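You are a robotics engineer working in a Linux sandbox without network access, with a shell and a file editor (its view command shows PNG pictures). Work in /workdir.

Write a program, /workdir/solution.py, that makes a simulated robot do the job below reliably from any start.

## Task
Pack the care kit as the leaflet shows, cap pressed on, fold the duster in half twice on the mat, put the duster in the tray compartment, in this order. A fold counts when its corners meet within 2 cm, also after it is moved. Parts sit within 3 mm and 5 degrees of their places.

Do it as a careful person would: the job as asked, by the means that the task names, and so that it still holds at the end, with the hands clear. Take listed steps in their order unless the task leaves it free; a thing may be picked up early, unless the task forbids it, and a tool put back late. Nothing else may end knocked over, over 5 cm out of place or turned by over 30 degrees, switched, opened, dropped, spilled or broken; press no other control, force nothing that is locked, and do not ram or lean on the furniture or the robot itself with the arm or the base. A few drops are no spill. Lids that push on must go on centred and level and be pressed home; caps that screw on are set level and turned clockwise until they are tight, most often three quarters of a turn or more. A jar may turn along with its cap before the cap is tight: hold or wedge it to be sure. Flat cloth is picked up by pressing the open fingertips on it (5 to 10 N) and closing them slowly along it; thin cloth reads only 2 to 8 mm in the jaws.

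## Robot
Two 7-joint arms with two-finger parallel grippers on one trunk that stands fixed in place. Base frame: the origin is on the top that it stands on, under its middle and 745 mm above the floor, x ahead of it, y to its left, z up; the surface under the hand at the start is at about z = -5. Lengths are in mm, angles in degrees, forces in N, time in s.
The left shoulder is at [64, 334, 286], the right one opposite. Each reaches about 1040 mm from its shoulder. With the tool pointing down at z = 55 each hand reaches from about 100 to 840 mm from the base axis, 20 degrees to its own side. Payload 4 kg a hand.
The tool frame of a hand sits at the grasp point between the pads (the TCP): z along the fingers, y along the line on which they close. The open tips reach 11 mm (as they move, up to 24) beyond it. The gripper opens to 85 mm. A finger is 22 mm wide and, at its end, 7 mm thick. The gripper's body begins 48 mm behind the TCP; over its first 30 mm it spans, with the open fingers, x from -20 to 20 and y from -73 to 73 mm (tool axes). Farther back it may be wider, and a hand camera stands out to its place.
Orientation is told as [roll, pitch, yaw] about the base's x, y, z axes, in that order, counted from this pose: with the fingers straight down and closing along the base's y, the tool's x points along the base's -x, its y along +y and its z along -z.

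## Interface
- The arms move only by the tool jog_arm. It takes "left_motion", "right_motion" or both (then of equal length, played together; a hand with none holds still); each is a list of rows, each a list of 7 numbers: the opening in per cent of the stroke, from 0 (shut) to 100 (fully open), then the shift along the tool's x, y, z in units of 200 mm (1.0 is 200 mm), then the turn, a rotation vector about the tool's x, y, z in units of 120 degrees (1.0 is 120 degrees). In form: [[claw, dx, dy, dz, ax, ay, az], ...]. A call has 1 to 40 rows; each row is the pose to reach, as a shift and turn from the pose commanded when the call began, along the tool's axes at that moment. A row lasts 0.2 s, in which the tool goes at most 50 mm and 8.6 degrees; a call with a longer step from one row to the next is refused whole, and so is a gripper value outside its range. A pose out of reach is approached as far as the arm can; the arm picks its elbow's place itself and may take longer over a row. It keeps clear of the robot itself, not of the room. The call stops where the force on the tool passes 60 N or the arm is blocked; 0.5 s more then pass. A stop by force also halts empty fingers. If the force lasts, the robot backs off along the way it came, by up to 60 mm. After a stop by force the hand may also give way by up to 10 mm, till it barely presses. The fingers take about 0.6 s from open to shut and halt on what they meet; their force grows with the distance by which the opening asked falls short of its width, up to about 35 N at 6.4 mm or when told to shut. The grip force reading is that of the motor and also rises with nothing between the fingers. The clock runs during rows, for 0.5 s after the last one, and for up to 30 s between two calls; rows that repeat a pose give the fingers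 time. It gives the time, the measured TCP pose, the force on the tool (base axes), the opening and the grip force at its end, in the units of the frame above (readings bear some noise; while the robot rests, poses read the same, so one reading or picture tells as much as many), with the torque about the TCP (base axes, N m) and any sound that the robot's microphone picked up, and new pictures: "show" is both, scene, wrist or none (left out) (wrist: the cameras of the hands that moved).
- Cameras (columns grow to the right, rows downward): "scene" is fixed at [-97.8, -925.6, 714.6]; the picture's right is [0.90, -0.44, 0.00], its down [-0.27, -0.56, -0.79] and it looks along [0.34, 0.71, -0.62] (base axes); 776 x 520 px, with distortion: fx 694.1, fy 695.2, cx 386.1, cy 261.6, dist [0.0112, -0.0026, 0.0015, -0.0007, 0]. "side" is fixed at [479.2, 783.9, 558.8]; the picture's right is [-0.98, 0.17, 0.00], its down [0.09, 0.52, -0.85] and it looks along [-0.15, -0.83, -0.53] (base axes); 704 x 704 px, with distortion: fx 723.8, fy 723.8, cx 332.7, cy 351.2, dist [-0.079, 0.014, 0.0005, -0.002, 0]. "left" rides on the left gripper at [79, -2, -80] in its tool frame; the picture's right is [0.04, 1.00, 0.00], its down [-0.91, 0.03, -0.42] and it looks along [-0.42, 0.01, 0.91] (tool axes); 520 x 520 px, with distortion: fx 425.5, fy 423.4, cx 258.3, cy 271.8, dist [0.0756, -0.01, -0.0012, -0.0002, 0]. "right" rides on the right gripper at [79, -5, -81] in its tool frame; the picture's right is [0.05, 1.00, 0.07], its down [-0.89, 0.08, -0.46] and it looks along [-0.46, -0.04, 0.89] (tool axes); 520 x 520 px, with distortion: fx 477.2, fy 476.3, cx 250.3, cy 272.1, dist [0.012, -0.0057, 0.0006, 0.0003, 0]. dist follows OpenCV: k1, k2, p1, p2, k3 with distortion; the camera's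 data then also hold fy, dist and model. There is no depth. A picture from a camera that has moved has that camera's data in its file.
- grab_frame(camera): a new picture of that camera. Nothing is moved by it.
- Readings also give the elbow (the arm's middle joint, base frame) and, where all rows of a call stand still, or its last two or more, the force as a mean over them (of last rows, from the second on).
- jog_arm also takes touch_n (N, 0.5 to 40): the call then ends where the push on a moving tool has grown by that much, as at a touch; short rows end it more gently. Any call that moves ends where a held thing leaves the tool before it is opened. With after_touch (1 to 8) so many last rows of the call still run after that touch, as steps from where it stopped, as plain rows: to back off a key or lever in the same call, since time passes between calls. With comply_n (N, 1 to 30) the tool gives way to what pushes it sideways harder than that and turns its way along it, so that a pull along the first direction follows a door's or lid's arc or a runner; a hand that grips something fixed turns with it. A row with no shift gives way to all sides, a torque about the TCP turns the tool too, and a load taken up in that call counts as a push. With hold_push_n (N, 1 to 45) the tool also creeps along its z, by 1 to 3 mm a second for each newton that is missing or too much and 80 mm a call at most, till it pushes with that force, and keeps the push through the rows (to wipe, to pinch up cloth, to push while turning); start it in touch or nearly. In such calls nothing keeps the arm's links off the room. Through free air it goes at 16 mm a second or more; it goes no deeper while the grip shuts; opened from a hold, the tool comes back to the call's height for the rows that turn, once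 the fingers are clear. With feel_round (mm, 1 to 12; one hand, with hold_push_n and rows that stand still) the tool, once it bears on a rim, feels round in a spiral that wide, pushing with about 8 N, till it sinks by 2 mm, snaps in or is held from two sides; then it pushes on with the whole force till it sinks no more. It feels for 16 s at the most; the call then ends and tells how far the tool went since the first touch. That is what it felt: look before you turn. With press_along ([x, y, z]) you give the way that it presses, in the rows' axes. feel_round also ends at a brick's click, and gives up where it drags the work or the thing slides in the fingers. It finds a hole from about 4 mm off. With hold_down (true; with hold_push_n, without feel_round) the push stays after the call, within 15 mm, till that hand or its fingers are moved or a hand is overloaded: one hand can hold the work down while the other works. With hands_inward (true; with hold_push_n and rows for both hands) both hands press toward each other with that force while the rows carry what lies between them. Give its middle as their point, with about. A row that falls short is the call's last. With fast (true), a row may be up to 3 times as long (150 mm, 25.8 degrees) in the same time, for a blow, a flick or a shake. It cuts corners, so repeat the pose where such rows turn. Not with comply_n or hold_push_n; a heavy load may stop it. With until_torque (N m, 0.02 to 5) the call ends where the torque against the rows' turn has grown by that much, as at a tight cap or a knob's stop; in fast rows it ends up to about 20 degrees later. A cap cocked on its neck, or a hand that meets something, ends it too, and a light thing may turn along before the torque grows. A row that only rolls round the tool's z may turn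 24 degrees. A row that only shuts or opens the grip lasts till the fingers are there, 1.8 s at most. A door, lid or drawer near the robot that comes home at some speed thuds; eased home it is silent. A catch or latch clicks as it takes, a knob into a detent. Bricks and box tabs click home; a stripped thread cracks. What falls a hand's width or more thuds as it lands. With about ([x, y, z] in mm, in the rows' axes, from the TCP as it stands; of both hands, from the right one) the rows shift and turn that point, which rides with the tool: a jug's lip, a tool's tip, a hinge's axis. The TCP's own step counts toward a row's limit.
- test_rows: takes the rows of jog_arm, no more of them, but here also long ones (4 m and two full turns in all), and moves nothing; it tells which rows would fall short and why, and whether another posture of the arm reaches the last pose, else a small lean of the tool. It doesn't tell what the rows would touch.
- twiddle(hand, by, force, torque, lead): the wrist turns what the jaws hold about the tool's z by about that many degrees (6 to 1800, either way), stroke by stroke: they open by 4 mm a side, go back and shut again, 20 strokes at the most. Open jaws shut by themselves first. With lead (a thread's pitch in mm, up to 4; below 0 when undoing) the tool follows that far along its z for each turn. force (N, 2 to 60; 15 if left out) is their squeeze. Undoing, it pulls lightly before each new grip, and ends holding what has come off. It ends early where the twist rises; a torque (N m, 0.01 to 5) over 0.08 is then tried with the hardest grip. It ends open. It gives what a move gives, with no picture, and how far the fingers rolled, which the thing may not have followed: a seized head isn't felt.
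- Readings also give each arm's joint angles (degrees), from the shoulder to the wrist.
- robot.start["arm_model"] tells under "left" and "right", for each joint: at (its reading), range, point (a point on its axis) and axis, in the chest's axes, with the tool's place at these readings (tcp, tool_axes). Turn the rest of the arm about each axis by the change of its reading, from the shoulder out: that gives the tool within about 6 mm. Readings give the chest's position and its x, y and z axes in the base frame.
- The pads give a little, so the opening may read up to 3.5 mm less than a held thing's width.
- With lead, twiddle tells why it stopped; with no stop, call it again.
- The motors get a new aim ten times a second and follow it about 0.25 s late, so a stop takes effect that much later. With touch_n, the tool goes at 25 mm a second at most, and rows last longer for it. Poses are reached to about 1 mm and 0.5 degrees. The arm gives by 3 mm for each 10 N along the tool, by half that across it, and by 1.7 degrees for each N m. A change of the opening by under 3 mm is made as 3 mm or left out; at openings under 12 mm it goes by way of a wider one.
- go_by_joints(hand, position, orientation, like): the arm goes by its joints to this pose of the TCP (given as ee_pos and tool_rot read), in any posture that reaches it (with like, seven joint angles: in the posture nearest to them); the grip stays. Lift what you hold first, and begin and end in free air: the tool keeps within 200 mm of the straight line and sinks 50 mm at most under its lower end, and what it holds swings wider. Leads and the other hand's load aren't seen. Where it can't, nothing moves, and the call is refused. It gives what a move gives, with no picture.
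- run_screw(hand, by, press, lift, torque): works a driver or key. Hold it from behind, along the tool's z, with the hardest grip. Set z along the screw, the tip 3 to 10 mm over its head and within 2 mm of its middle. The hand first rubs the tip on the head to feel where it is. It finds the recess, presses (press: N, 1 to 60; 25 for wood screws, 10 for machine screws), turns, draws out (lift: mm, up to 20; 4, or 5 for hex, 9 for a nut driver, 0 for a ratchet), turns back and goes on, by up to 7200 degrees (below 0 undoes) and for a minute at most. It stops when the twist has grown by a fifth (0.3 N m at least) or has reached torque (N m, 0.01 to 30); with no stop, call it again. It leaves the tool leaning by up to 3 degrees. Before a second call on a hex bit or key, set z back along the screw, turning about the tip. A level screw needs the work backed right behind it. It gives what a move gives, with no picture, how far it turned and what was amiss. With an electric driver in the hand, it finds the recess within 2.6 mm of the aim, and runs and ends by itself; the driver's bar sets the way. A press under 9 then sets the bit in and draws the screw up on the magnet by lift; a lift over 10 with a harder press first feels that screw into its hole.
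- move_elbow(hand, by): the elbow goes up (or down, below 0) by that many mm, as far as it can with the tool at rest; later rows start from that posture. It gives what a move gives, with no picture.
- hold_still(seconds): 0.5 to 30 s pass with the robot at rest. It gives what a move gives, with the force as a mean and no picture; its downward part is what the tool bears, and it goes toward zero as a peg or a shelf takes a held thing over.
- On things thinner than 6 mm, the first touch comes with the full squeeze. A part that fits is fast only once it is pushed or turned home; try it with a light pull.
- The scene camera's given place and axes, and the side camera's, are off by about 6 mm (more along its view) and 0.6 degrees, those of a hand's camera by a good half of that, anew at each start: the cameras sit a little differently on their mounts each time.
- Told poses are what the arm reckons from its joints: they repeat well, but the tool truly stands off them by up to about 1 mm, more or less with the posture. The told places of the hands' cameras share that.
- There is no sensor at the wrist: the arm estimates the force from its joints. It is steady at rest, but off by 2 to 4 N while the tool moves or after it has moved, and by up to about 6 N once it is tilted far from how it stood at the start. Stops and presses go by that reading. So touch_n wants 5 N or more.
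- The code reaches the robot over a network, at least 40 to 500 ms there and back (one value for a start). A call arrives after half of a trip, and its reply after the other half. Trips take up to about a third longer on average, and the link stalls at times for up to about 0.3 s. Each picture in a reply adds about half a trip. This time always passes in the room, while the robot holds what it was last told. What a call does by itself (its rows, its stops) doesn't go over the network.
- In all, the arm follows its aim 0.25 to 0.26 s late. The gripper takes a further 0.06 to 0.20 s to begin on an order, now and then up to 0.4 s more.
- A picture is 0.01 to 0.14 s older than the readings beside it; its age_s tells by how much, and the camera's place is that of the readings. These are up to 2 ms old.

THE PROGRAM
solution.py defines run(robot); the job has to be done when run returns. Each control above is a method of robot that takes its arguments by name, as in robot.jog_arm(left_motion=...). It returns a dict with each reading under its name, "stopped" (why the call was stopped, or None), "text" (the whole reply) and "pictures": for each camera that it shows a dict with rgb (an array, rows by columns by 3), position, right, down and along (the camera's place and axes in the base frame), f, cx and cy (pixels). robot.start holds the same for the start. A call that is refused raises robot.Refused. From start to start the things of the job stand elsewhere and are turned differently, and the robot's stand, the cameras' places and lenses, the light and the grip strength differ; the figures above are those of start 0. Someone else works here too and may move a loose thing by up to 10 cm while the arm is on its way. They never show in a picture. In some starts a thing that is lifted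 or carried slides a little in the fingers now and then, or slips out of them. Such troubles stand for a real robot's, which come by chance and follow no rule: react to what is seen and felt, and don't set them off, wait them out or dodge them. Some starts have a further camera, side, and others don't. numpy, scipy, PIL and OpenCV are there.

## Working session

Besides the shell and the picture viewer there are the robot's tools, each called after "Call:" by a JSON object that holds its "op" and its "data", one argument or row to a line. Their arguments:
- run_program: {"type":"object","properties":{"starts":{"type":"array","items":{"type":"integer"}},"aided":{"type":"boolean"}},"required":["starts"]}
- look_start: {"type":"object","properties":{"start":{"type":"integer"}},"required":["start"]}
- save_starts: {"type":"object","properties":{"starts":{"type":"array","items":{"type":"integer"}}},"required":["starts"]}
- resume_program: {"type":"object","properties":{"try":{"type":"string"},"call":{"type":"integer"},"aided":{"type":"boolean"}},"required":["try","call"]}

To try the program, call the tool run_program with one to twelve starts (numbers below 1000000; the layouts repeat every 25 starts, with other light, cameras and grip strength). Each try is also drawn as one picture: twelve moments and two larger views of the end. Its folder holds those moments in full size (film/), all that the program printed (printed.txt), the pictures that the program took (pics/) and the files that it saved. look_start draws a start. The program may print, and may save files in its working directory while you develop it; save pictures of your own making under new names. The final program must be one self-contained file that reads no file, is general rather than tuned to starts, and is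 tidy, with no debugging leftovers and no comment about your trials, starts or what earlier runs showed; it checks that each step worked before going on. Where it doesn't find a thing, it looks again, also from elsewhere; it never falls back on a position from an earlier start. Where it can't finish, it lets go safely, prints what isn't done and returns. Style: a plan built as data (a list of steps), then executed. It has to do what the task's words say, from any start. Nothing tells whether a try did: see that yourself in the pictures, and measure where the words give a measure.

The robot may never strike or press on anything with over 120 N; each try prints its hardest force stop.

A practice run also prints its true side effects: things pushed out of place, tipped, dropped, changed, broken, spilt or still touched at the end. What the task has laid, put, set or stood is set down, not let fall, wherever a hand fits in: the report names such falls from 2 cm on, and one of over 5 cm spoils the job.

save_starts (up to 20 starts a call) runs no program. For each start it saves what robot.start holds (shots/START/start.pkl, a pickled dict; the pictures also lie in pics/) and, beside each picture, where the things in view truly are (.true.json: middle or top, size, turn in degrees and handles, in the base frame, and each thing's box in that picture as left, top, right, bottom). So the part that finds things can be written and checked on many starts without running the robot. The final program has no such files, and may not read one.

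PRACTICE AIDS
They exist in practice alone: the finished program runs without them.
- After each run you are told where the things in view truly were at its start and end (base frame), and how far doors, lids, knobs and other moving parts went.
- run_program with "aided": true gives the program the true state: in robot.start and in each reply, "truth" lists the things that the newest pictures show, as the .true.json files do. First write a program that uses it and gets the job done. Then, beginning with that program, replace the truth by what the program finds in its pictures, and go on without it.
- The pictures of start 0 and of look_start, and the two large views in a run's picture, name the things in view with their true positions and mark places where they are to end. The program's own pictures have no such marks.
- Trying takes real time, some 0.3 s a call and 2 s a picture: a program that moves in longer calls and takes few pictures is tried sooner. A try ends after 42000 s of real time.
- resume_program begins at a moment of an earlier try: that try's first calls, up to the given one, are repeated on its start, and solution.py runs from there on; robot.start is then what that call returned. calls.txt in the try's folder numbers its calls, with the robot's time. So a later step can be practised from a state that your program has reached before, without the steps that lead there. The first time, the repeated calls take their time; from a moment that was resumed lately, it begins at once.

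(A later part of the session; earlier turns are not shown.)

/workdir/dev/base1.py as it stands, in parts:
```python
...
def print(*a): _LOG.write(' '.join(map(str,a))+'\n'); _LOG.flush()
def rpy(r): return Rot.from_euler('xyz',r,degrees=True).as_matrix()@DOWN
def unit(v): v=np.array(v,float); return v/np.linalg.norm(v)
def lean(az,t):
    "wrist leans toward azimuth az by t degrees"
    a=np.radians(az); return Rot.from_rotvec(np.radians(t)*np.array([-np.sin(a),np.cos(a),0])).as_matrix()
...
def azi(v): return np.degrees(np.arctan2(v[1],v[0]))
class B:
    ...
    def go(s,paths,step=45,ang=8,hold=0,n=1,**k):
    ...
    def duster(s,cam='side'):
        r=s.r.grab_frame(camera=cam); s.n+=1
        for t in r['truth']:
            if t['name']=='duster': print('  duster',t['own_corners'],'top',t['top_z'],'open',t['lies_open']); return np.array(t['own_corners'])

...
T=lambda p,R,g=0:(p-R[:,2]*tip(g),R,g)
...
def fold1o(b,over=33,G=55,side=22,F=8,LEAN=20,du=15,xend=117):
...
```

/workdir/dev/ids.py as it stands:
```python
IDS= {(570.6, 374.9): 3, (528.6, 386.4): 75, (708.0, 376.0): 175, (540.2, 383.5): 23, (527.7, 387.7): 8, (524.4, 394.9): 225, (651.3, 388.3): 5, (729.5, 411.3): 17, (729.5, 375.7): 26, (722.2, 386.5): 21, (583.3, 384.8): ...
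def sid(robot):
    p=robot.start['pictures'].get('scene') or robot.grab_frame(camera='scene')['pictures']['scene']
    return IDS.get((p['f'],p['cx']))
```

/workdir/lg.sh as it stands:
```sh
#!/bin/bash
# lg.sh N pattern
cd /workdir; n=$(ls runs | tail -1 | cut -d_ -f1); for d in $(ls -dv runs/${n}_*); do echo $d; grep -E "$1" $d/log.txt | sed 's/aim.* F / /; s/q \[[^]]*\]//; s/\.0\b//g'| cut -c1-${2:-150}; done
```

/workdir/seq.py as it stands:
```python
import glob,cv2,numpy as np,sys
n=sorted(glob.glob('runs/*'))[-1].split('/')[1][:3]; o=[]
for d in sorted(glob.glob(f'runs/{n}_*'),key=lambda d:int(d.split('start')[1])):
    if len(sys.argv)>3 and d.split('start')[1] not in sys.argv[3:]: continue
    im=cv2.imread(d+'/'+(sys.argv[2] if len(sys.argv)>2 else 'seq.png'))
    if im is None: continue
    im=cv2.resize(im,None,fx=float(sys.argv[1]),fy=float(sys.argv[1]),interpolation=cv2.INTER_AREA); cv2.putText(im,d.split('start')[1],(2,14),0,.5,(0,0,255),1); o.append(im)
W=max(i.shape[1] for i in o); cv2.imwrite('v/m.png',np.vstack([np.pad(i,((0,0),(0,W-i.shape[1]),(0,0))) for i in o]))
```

View /workdir/v/m.png

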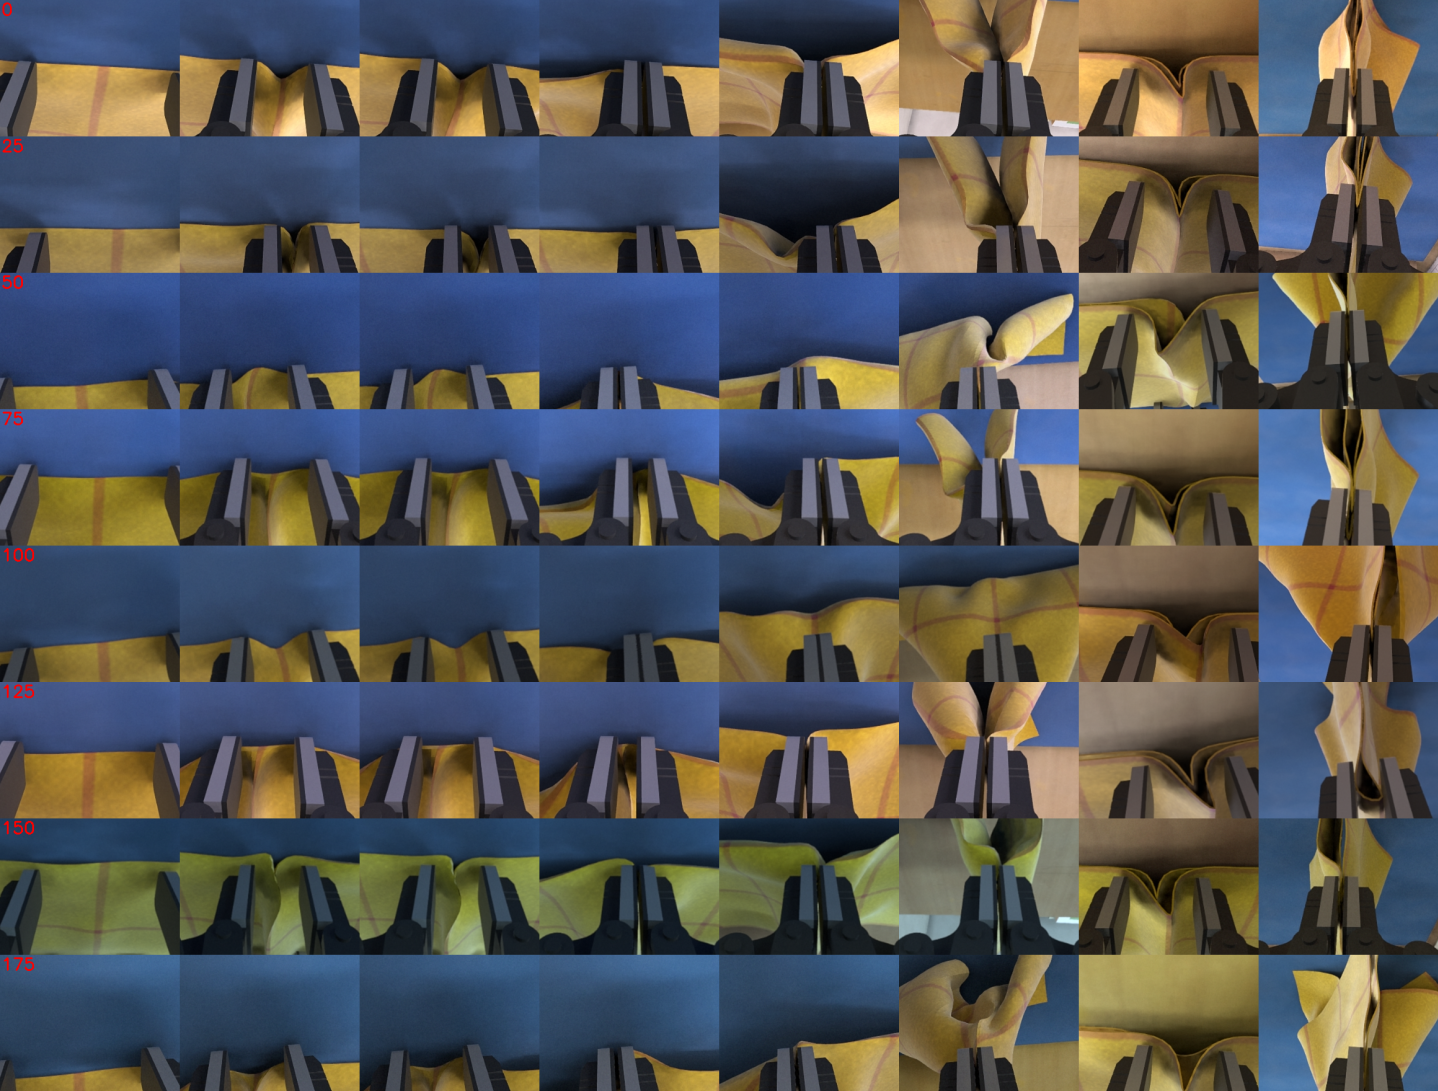

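```bash
cd /workdir && cat dev/base1.py dev/ids.py > solution.py; cat >> solution.py <<'EOF'
def run(robot):
    b=B(robot); S=sid(robot); h='left'
    C,mc,um,vm=fold1o(b,over=57)
    import random; random.seed(S)
    cases=[(i,j,k) for i in range(3) for j in range(3) for k in range(3)]; random.shuffle(cases); ims={}
    for i,j,k in cases:
        ins,t=((2,20),(9,20),(12,0))[i]; r,l=((27.5,27.5),(25,32),(30,30))[j]; F=(4,8,16)[k]; G=r+l
        u=unit(C[3]-C[2]+C[0]-C[1]); u[2]=0; v=np.cross(Z,u); m=C.mean(0); m[2]-=1; w=-v
        R=lean(azi(v),t)@rpy([0,0,azi(u)+270]); a=m+w*(ins+11*np.cos(np.radians(t)))+Z*11*np.sin(np.radians(t))+u*(r-l)/2
        b.go({h:[T(a+Z*20,R,G),T(a+Z*3,R,G)]},step=20)
        b.go({h:[(None,None)]},hold=6,hold_push_n=F)
        for g in (G-24,G+3):
            for n in range(4):
                if not b.go({h:[(None,None,g)]},n=6 if n==0 else 3,hold_push_n=F)['stopped']: break
                b.claw[h]=b.last[h+'_finger_gap']/.85
            if g<G:
                P=robot.grab_frame(camera=h)['pictures'][h]; q=m-np.array(P['position']); x=int(P['cx']+P['f']*(q@P['right'])/(q@P['along'])); y=int(P['cy']+P['f']*(q@P['down'])/(q@P['along']))
                ims[i,j,k]=P['rgb'][y-35:y+85,x-80:x+80]
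        b.go({h:[T(a+Z*20,R,G)]},step=20); C=b.duster(h)
    print('REP end',np.round((C-m)@np.c_[u,v]).tolist())
    cv2.imwrite('seq.png',(255*(np.vstack([np.hstack([ims[i,j,k] for j in range(3) for k in range(3)]) for i in range(3)])[...,::-1]/255.)**.75).astype(np.uint8))
EOF
```

```text
(no output)
```

Call:
{"op": "run_program", "data": {
  "starts": [50,100,16],
  "aided": true
}}

```text
start 50: the program ran to its end; ended at 305 s after 207 calls; force stops 0; side effects: none; picture: runs/027_start50/film.png
truly, at the start (base frame, mm): small wax tin middle [188.0, -312.0, 9.0], turned 12.0 degrees; cork block middle [263.0, -353.0, 12.0], turned -151.0 degrees; oil bottle middle [489.0, -401.0, 37.0], turned 14.0 degrees; wax brush middle [296.0, -426.0, 44.0], turned -85.0 degrees; beech wax stick middle [396.0, -418.0, 29.0], turned -85.0 degrees; walnut wax stick middle [446.0, -413.0, 29.0], turned -85.0 degrees; white wax stick middle [346.0, -422.0, 29.0], turned -85.0 degrees; bottle cap middle [341.0, -558.0, 4.0], turned 50.0 degrees; duster middle [384.0, 146.0, 0.0], its own corners [[222.0, 251.0, -1.0], [274.0, -15.0, -1.0], [547.0, 39.0, -1.0], [495.0, 305.0, -1.0]], 99% lying open; mat top [373.0, 133.0, -2.0], turned -85.0 degrees; tray compartment top [469.0, -162.0, 1.0], turned -82.0 degrees; leaflet middle [680.0, -34.0, 128.0], turned -85.0 degrees; wooden tray middle [400.0, -171.0, 10.0], turned -82.0 degrees
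truly, at the end (base frame, mm): small wax tin middle [188.0, -312.0, 9.0], turned 12.0 degrees; cork block middle [263.0, -353.0, 12.0], turned -151.0 degrees; oil bottle middle [489.0, -401.0, 37.0], turned 14.0 degrees; wax brush middle [296.0, -426.0, 44.0], turned -85.0 degrees; beech wax stick middle [396.0, -418.0, 29.0], turned -85.0 degrees; walnut wax stick middle [446.0, -413.0, 29.0], turned -85.0 degrees; white wax stick middle [346.0, -422.0, 29.0], turned -85.0 degrees; bottle cap middle [341.0, -558.0, 4.0], turned 50.0 degrees; duster middle [368.0, 336.0, 2.0], its own corners [[442.0, 428.0, -3.0], [274.0, 406.0, -3.0], [272.0, 407.0, -4.0], [441.0, 425.0, -4.0]], 44% lying open; mat top [373.0, 133.0, -2.0], turned -85.0 degrees; tray compartment top [469.0, -162.0, 1.0], turned -82.0 degrees; leaflet middle [680.0, -34.0, 128.0], turned -85.0 degrees; wooden tray middle [400.0, -171.0, 10.0], turned -82.0 degrees

start 100: the program ran to its end; ended at 333 s after 205 calls; force stops 0; side effects: none; picture: runs/027_start100/film.png
truly, at the start (base frame, mm): small wax tin middle [188.0, -312.0, 9.0], turned 12.0 degrees; cork block middle [263.0, -353.0, 12.0], turned -151.0 degrees; oil bottle middle [489.0, -401.0, 37.0], turned 14.0 degrees; wax brush middle [296.0, -426.0, 44.0], turned -85.0 degrees; beech wax stick middle [396.0, -418.0, 29.0], turned -85.0 degrees; walnut wax stick middle [446.0, -413.0, 29.0], turned -85.0 degrees; white wax stick middle [346.0, -422.0, 29.0], turned -85.0 degrees; bottle cap middle [341.0, -558.0, 4.0], turned 50.0 degrees; duster middle [384.0, 146.0, 0.0], its own corners [[222.0, 251.0, -1.0], [274.0, -15.0, -1.0], [547.0, 39.0, -1.0], [495.0, 305.0, -1.0]], 99% lying open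; mat top [373.0, 133.0, -2.0], turned -85.0 degrees; tray compartment top [469.0, -161.0, 1.0], turned -82.0 degrees; wooden tray middle [400.0, -171.0, 10.0], turned -82.0 degrees; leaflet middle [680.0, -34.0, 128.0], turned -85.0 degrees
truly, at the end (base frame, mm): small wax tin middle [188.0, -312.0, 9.0], turned 12.0 degrees; cork block middle [263.0, -353.0, 12.0], turned -151.0 degrees; oil bottle middle [489.0, -401.0, 37.0], turned 14.0 degrees; wax brush middle [296.0, -426.0, 44.0], turned -85.0 degrees; beech wax stick middle [396.0, -418.0, 29.0], turned -85.0 degrees; walnut wax stick middle [446.0, -413.0, 29.0], turned -85.0 degrees; white wax stick middle [346.0, -422.0, 29.0], turned -85.0 degrees; bottle cap middle [341.0, -558.0, 4.0], turned 50.0 degrees; duster middle [375.0, 338.0, 1.0], its own corners [[472.0, 422.0, -3.0], [268.0, 408.0, -3.0], [268.0, 407.0, -4.0], [467.0, 421.0, -4.0]], 45% lying open; mat top [373.0, 133.0, -2.0], turned -85.0 degrees; tray compartment top [469.0, -161.0, 1.0], turned -82.0 degrees; leaflet middle [680.0, -34.0, 128.0], turned -85.0 degrees; wooden tray middle [400.0, -171.0, 10.0], turned -82.0 degrees

start 16: the program ran to its end; ended at 308 s after 209 calls; force stops 0; side effects: none; picture: runs/027_start16/film.png
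truly, at the start (base frame, mm): small wax tin middle [211.0, -667.0, 11.0], turned 131.0 degrees; cork block middle [379.0, -515.0, 14.0], turned 151.0 degrees; oil bottle middle [508.0, -544.0, 39.0], turned -63.0 degrees; wax brush middle [237.0, -578.0, 46.0], turned -91.0 degrees; beech wax stick middle [337.0, -579.0, 31.0], turned -91.0 degrees; walnut wax stick middle [387.0, -580.0, 31.0], turned -91.0 degrees; white wax stick middle [287.0, -579.0, 31.0], turned -91.0 degrees; bottle cap middle [109.0, -485.0, 5.0], turned 130.0 degrees; duster middle [362.0, -45.0, 1.0], its own corners [[204.0, 66.0, 0.0], [246.0, -201.0, 0.0], [520.0, -158.0, 0.0], [478.0, 110.0, 0.0]], 99% lying open; mat top [368.0, -30.0, 0.0], turned -91.0 degrees; tray compartment top [430.0, -340.0, 3.0], turned -91.0 degrees; leaflet middle [652.0, -207.0, 129.0], turned -92.0 degrees; wooden tray middle [360.0, -339.0, 12.0], turned -91.0 degrees
truly, at the end (base frame, mm): small wax tin middle [211.0, -667.0, 11.0], turned 131.0 degrees; cork block middle [379.0, -515.0, 14.0], turned 151.0 degrees; oil bottle middle [508.0, -544.0, 39.0], turned -63.0 degrees; wax brush middle [237.0, -578.0, 46.0], turned -91.0 degrees; beech wax stick middle [337.0, -579.0, 31.0], turned -91.0 degrees; walnut wax stick middle [387.0, -580.0, 31.0], turned -91.0 degrees; white wax stick middle [287.0, -579.0, 31.0], turned -91.0 degrees; bottle cap middle [109.0, -485.0, 5.0], turned 130.0 degrees; duster middle [385.0, 170.0, 2.0], its own corners [[493.0, 246.0, -1.0], [283.0, 249.0, -2.0], [280.0, 249.0, -3.0], [487.0, 245.0, -3.0]], 47% lying open; mat top [368.0, -30.0, 0.0], turned -91.0 degrees; tray compartment top [430.0, -340.0, 3.0], turned -91.0 degrees; leaflet middle [652.0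, -207.0, 129.0], turned -92.0 degrees; wooden tray middle [360.0, -339.0, 12.0], turned -91.0 degrees
```

```bash
cd /workdir && ./lg.sh 'REP|reach|Error' 150; python3 seq.py 1
```

```text
runs/027_start16
REP fold1 [[139, 5, -2], [-139, 3, -2], [-141, 2, -3], [138, 1, -3]]
REP end [[108, 1], [-102, 1], [-105, 0], [102, -1]]
runs/027_start50
REP fold1 [[140, 0, -2], [-139, 4, -2], [-141, 3, -3], [138, -1, -3]]
REP end [[86, 1], [-84, -1], [-86, 1], [84, -1]]
runs/027_start100
REP fold1 [[138, 3, -2], [-140, 4, -2], [-142, 3, -3], [137, 1, -3]]
REP end [[104, 0], [-101, 0], [-101, -0], [98, -0]]
```

View /workdir/v/m.png

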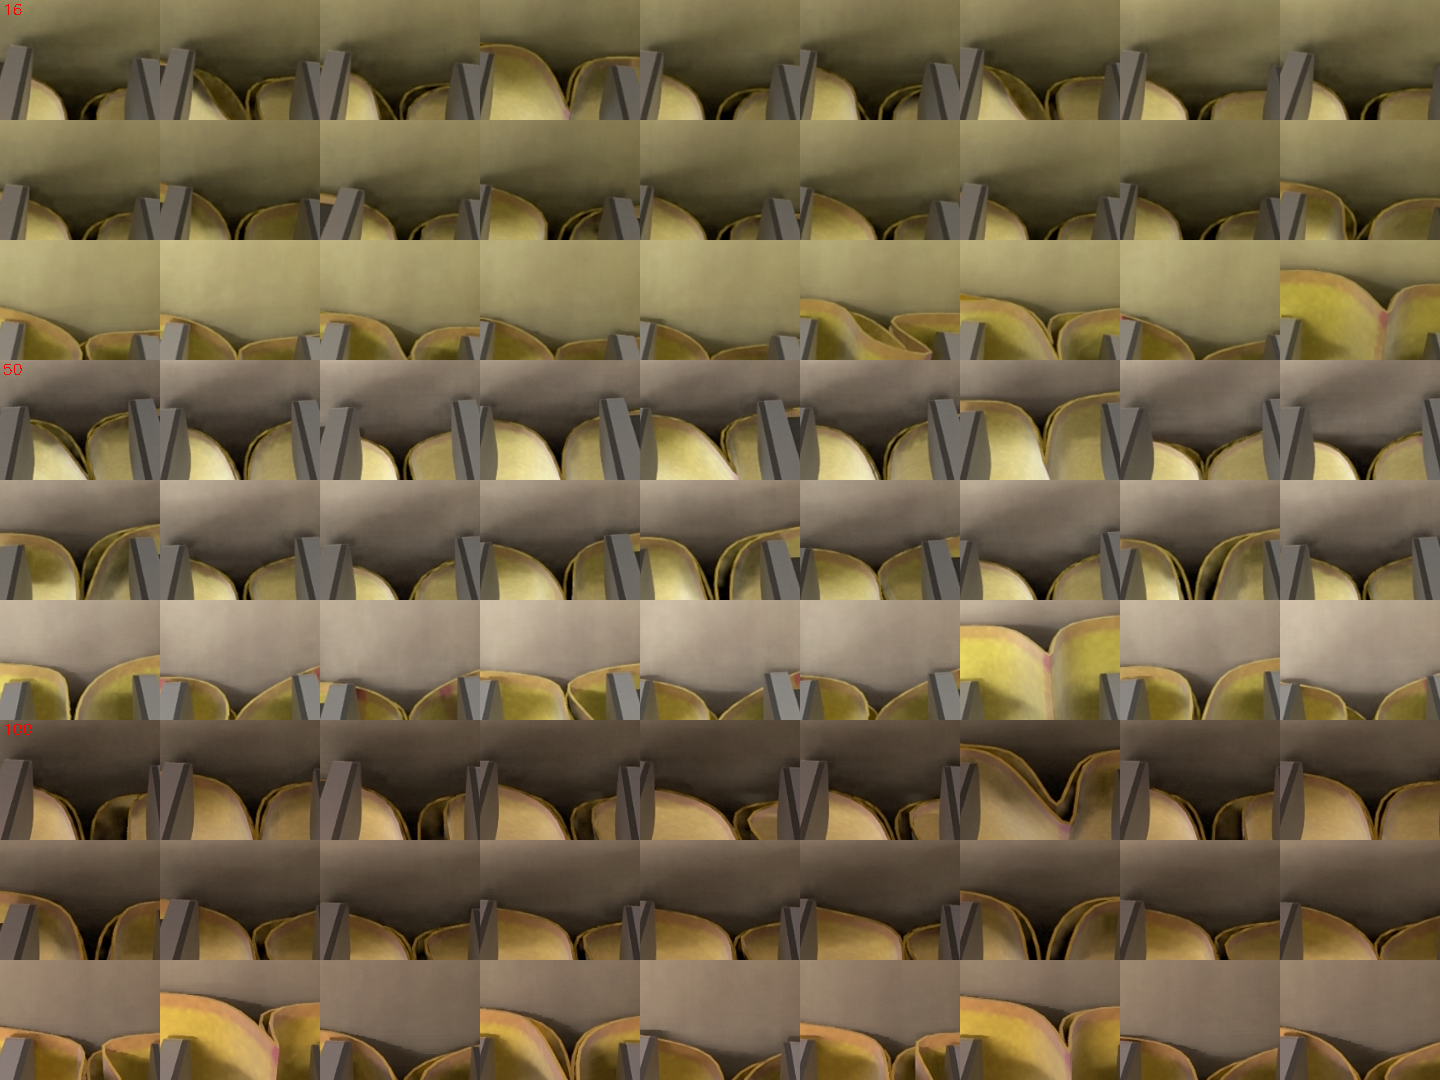

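```bash
cd /workdir && ls && ls dev runs | head -80 && cat dev/base1.py
```

```text
dev
lay.py
lg.sh
mkids.py
mont.py
pics
rows.py
runs
seq.py
shots
solution.py
start0
truth_all.txt
tu.py
v
dev:
base0.py
base1.py
ids.py

runs:
003_start0
004_start0
005_start0
007_start0
007_start25
007_start50
007_start75
009_start0
009_start100
009_start125
009_start25
009_start50
009_start75
010_start0
010_start100
010_start125
010_start25
010_start50
010_start75
011_start0
011_start100
011_start125
011_start25
011_start50
011_start75
012_start0
012_start100
012_start125
012_start25
012_start50
012_start75
013_start0
013_start100
013_start125
013_start25
013_start50
013_start75
014_start0
014_start100
014_start125
014_start25
014_start50
014_start75
015_start125
016_start75
017_start0
017_start100
017_start125
017_start25
017_start50
017_start75
018_start0
018_start100
018_start125
018_start25
018_start50
018_start75
019_start0
019_start25
019_start50
019_start75
020_start14
020_start16
020_start6
021_start0
021_start14
021_start16
021_start25
021_start50
021_start6
021_start75
022_start0
022_start100
022_start125
import numpy as np, cv2, pickle
from scipy.spatial.transform import Rotation as Rot
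DOWN=np.diag([-1.,1.,-1.])
_LOG=open('log.txt','w')
def print(*a): _LOG.write(' '.join(map(str,a))+'\n'); _LOG.flush()
def rpy(r): return Rot.from_euler('xyz',r,degrees=True).as_matrix()@DOWN
def unit(v): v=np.array(v,float); return v/np.linalg.norm(v)
def lean(az,t):
    "wrist leans toward azimuth az by t degrees"
    a=np.radians(az); return Rot.from_rotvec(np.radians(t)*np.array([-np.sin(a),np.cos(a),0])).as_matrix()
def tip(g): return np.sqrt(57.1**2-(g/2-5)**2)-32.6
def azi(v): return np.degrees(np.arctan2(v[1],v[0]))
class B:
    def __init__(s,robot):
        s.r=robot; s.last=robot.start
        s.claw={h:(robot.start[h+'_finger_gap']/.852 if robot.start[h+'_finger_force']<3 else 0) for h in('left','right')}
        s.claw={h:min(100,max(0,v)) for h,v in s.claw.items()}
        s.cmd={h:s.pose(h) for h in('left','right')}; s.n=0
    def pose(s,h): return np.array(s.last[h+'_ee_pos']),rpy(s.last[h+'_tool_rot'])
    def log(s,hs):
        L=s.last; s.n+=1
        extra=[l for l in L['text'].split('\n') if not l.startswith(('left_','right_','chest','t:','picture')) and 'joints allow' not in l]
        for h in hs: print('#%d t%.1f'%(s.n,L['t']),h[0],'aim',np.round(s.cmd[h][0],1),'at',L[h+'_ee_pos'],L[h+'_tool_rot'],'F',L[h+'_force'],'gap',L[h+'_finger_gap'],L[h+'_finger_force'],'q',[round(x) for x in L[h+'_joint angles']],[e[:90] for e in extra] or '')
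    def go(s,paths,step=45,ang=8,hold=0,n=1,**k):
        "paths: {hand:[(p,R[,gap]),...]}"
        hs=list(paths); rows={h:[] for h in hs}
        cur={h:(*s.cmd[h],s.claw[h]) for h in hs}
        for j in range(len(paths[hs[0]])):
            m=n; seg={}
            for h in hs:
                w=paths[h][j]; p,R,c=cur[h]
                q=np.array(w[0],float) if w[0] is not None else p; Q=w[1] if w[1] is not None else R; d=min(100,w[2]/.85) if len(w)>2 else c
                rv=Rot.from_matrix(R.T@Q).as_rotvec(); seg[h]=(q,Q,d,rv)
                m=int(max(m,np.ceil(np.linalg.norm(q-p)/step),np.ceil(np.degrees(np.linalg.norm(rv))/ang)))
            for h in hs:
                p,R,c=cur[h]; q,Q,d,rv=seg[h]
                for i in range(1,m+1): rows[h].append((p+(q-p)*i/m,R@Rot.from_rotvec(rv*i/m).as_matrix(),c+(d-c)*i/m))
                cur[h]=(q,Q,d)
        for h in hs: rows[h]+=[rows[h][-1]]*hold
        N=len(rows[hs[0]]); show=k.pop('show',None)
        for a in range(0,N,40):
            arg={}
            for h in hs:
                p0,R0=s.cmd[h]
                arg[h+'_motion']=[[float(np.clip(c,0,100)),*map(float,R0.T@(p-p0)/200),*map(float,Rot.from_matrix(R0.T@R).as_rotvec(degrees=True)/120)] for p,R,c in rows[h][a:a+40]]
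                p,R,c=rows[h][a:a+40][-1]; s.cmd[h]=(p,R); s.claw[h]=c
            if show and a+40>=N: arg['show']=show
            s.last=s.r.jog_arm(**arg,**k); s.log(hs)
            short='out of reach' in s.last['text']
            if short or s.last['stopped'] or 'hold_push_n' in k or 'comply_n' in k:
                for h in hs: s.cmd[h]=s.pose(h)
            if s.last['stopped'] or short: break
        return s.last
    def duster(s,cam='side'):
        r=s.r.grab_frame(camera=cam); s.n+=1
        for t in r['truth']:
            if t['name']=='duster': print('  duster',t['own_corners'],'top',t['top_z'],'open',t['lies_open']); return np.array(t['own_corners'])

Z=np.array([0,0,1.])
T=lambda p,R,g=0:(p-R[:,2]*tip(g),R,g)
def pinch(b,a,R,G,F=7):
    b.go({h:[T(a[h]+Z*14,R[h],G)] for h in a})
    b.go({h:[(None,None)] for h in a},hold=7,hold_push_n=F)
    for i in range(3):
        if not b.go({h:[(None,None,0)] for h in a},n=10 if i==0 else 2,hold=1,hold_push_n=F,show='wrist')['stopped']: break
def fold1(b,G=60,side=35,LEAN=20,release=True,F=7,off=0,shift=0):
    NL,NR,FR,FL=[np.array(c) for t in b.r.start['truth'] if t['name']=='duster' for c in t['own_corners']]
    u=unit(FL+FR-NL-NR); v=unit(FL-FR)
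    a={'left':(FL+NL)/2-v*side-u*off,'right':(FR+NR)/2+v*side-u*off}; R0=rpy([0,0,azi(u)+90]); d=u
    b.go({'left':[T(a['left']+Z*100,R0,G)]})
    b.go({'right':[([400,-100,300],R0),T(a['right']+Z*100,R0,G)]})
    pinch(b,a,{h:R0 for h in a},G,F)
    a['left']=a['left']+v*3+u*shift; a['right']=a['right']-v*3+u*shift
    b.go({h:[T(a[h]+Z*150,R0),T(a[h]+Z*142-d*100,R0)] for h in a},step=15,hold=3); b.duster()
    b.go({h:[T(a[h]+Z*z+d*x,lean(azi(d),LEAN*f)@R0) for x,z,f in ((-65,108,.1),(-20,70,.4),(20,35,.8),(60,16,1))] for h in a},step=12)
    if not release: return a,u,v
    b.go({h:[T(a[h]+Z*(18+LEAN/3)+d*60,b.cmd[h][1],45)] for h in a},n=4)
    b.go({h:[(b.cmd[h][0]+Z*100+d*20,R0)] for h in a},step=25)
    return b.duster()

def scoop(b,h,e,v,R,L,F=8,tilt=2,out=12):
    G=L+out; a=e+v*(L-G/2)
    R=lean(azi(-v),tilt)@R
    b.go({h:[T(a+Z*100,R,G),T(a+Z*14,R,G)]})
    b.go({h:[(None,None)]},hold=7,hold_push_n=F)
    b.go({h:[(b.cmd[h][0]+v*G/2,None,0)]},n=16,hold=2,hold_push_n=F,show='wrist')
    return e+v*L

def rz(a): return Rot.from_euler('z',a,degrees=True).as_matrix()
def fold1r(b,G=55,side=22,F=8,LEAN=20,sh=0):
    NL,NR,FR,FL=[np.array(c) for t in b.r.start['truth'] if t['name']=='duster' for c in t['own_corners']]
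    u=unit(FL+FR-NL-NR); v=unit(FL-FR); c=(NL+NR+FR+FL)/4; y=azi(u)
    a={'left':(FL+NL)/2-v*side,'right':(FR+NR)/2+v*side}; R0=rpy([0,0,y+270])
    b.go({'left':[([380,200,280],rpy([0,0,135])),T(a['left']+Z*100,R0,G)],'right':[([400,-330,300],rpy([0,0,135])),([380,-150,300],R0)]})
    b.go({'right':[T(a['right']+Z*100,R0,G)]})
    pinch(b,a,{h:R0 for h in a},G,F)
    a['left']=a['left']+v*3; a['right']=a['right']-v*3
    d=-v
    b.go({h:[T(a[h]+Z*150,R0)] for h in a},step=15)
    b.go({h:[T(c+rz(-90*f)@(a[h]-c)+Z*(150-8*f)-d*(110+sh)*f,rz(-90*f)@R0) for f in np.linspace(0,1,19)[1:]] for h in a},step=25,hold=3)
    a={h:c+rz(-90)@(a[h]-c)-d*(10+sh) for h in a}; R0=rz(-90)@R0
    b.go({h:[T(a[h]+Z*z+d*x,lean(azi(d),LEAN*f)@R0) for x,z,f in ((-65,108,.1),(-20,70,.4),(20,35,.8),(60,16,1))] for h in a},step=12)
    b.go({h:[T(a[h]+Z*(18+LEAN/3)+d*60,b.cmd[h][1],45)] for h in a},n=4)
    b.go({h:[(b.cmd[h][0]+Z*100+d*20,R0)] for h in a},step=25)
    b.go({'left':[(c+v*150+u*80+Z*150,rpy([0,0,y+225])),(c+v*170+Z*150,rpy([0,0,y+270]))],'right':[(c-v*170-u*80+Z*150,rpy([0,0,y+135])),(c-v*170+Z*150,rpy([0,0,y+90]))]})
    return b.duster()
def shut(b,hs,F,**k):
    b.go({h:[(None,None)] for h in hs},hold=7,hold_push_n=F)
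    for i in range(3):
        if not b.go({h:[(None,None,0)] for h in hs},n=10 if i==0 else 2,hold=1,hold_push_n=F,**k)['stopped']: break
def snap(b,*cams):
    for c in cams: b.r.grab_frame(camera=c); b.n+=1
def spread(C): return round(max(np.linalg.norm(p-q) for p in C for q in C))
def lay(b,a,R,d,zend,drag,LEAN=0,show=None):
    "a: end tip points"
    pts=[(-150-drag,135,0),(-125-drag,105,.1),(-85-drag,72,.4),(-45-drag,42,.7),(-drag,zend+12,.9),(0,zend,1)]
    b.go({h:[T(a[h]+Z*z+d*x,lean(azi(d),LEAN*f)@R[h]) for x,z,f in pts[:1]] for h in a},step=15,hold=3); b.duster()
    b.go({h:[T(a[h]+Z*z+d*x,lean(azi(d),LEAN*f)@R[h]) for x,z,f in pts[1:]] for h in a},step=12)
def stroke(b,h,q,R,G,dv,F):
    b.go({h:[T(q+Z*8,R,G)]},step=20)
    b.go({h:[(None,None)]},hold=7,hold_push_n=F)
    b.go({h:[(b.cmd[h][0]+dv,None)]},n=8,hold_push_n=F)
def tips(b,h): p,R=b.pose(h); return p+R[:,2]*tip(0)
def rep(b,name,u,cam='right'):
    r=b.r.grab_frame(camera=cam); b.n+=1
    for t in r['truth']:
        if t['name']=='duster':
            C=np.array(t['own_corners']); D=(C-C.mean(0))@np.c_[u,np.cross(Z,u),Z]
            print('REP',name,'spread',spread(C),np.round(D).astype(int).tolist(),'top',t['top_z'],t['lies_open']); return C
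def pat(b,h,q,R,G,F=8):
    b.go({h:[T(q+Z*35,R,G),T(q+Z*8,R,G)]},step=25)
    b.go({h:[(None,None)]},hold=5,hold_push_n=F)
    b.go({h:[T(q+Z*35,R,G)]},step=25)
def fold1o(b,over=33,G=55,side=22,F=8,LEAN=20,du=15,xend=117):
    "fold 1 laid with its open edge over the left edge of the mat"
    tr={t['name']:t for t in b.r.start['truth']}
    NL,NR,FR,FL=np.array(tr['duster']['own_corners']); M=tr['mat']; mc=np.array(M['top']); ym=M['yaw']+90
    u=unit(FL+FR-NL-NR); v=unit(FL-FR); c=(NL+NR+FR+FL)/4; y=azi(u); ym=y+(ym-y+90)%180-90
    um=rz(ym)[:,0]; vm=rz(ym)[:,1]; e=mc+vm*(190+over)+um*du; e[2]=c[2]
    a={'left':(FL+NL)/2-v*side,'right':(FR+NR)/2+v*side}; R0=rpy([0,0,y+270])
    b.go({'left':[([380,200,280],rpy([0,0,135])),T(a['left']+Z*100,R0,G)],'right':[([400,-330,300],rpy([0,0,135])),([380,min(-150,a['right'][1]-50),300],R0)]})
    b.go({'right':[T(a['right']+Z*100,R0,G)]})
    pinch(b,a,{h:R0 for h in a},G,F)
    a['left']=a['left']+v*3; a['right']=a['right']-v*3
    d=-vm; t=ym-y-90
    b.go({h:[T(a[h]+Z*150,R0)] for h in a},step=15)
    b.go({h:[T(c+rz(t*f)@(a[h]-c)+Z*(150-20*f)+(e-d*40-c)*f,lean(azi(d),LEAN*f)@rz(t*f)@R0) for f in np.linspace(0,1,19)[1:]] for h in a},step=25,hold=3)
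    a={h:e+rz(t)@(a[h]-c) for h in a}; R0=rz(t)@R0
    b.go({h:[T(a[h]+Z*z+d*x,lean(azi(d),LEAN*f)@R0) for x,z,f in ((10,106,1),(57,78,1),(88,47,1),(106,25,1),(xend,15,1))] for h in a},step=12)
    b.go({h:[T(a[h]+Z*(18+LEAN/3)+d*(xend+3),b.cmd[h][1],45)] for h in a},n=4)
    b.go({h:[(b.cmd[h][0]+Z*100+d*20,R0)] for h in a},step=25)
    c=e+d*70
    b.go({'left':[(c+vm*130+um*80+Z*150,rpy([0,0,ym+225])),(c+vm*140+Z*150,rpy([0,0,ym+270]))],'right':[(c-vm*170-um*80+Z*150,rpy([0,0,ym+135])),(c-vm*170+Z*150,rpy([0,0,ym+90]))]})
    C=b.duster('right')
    print('REP fold1',np.round((C-e)@np.c_[um,vm,Z]).astype(int).tolist())
    return C,mc,um,vm
```

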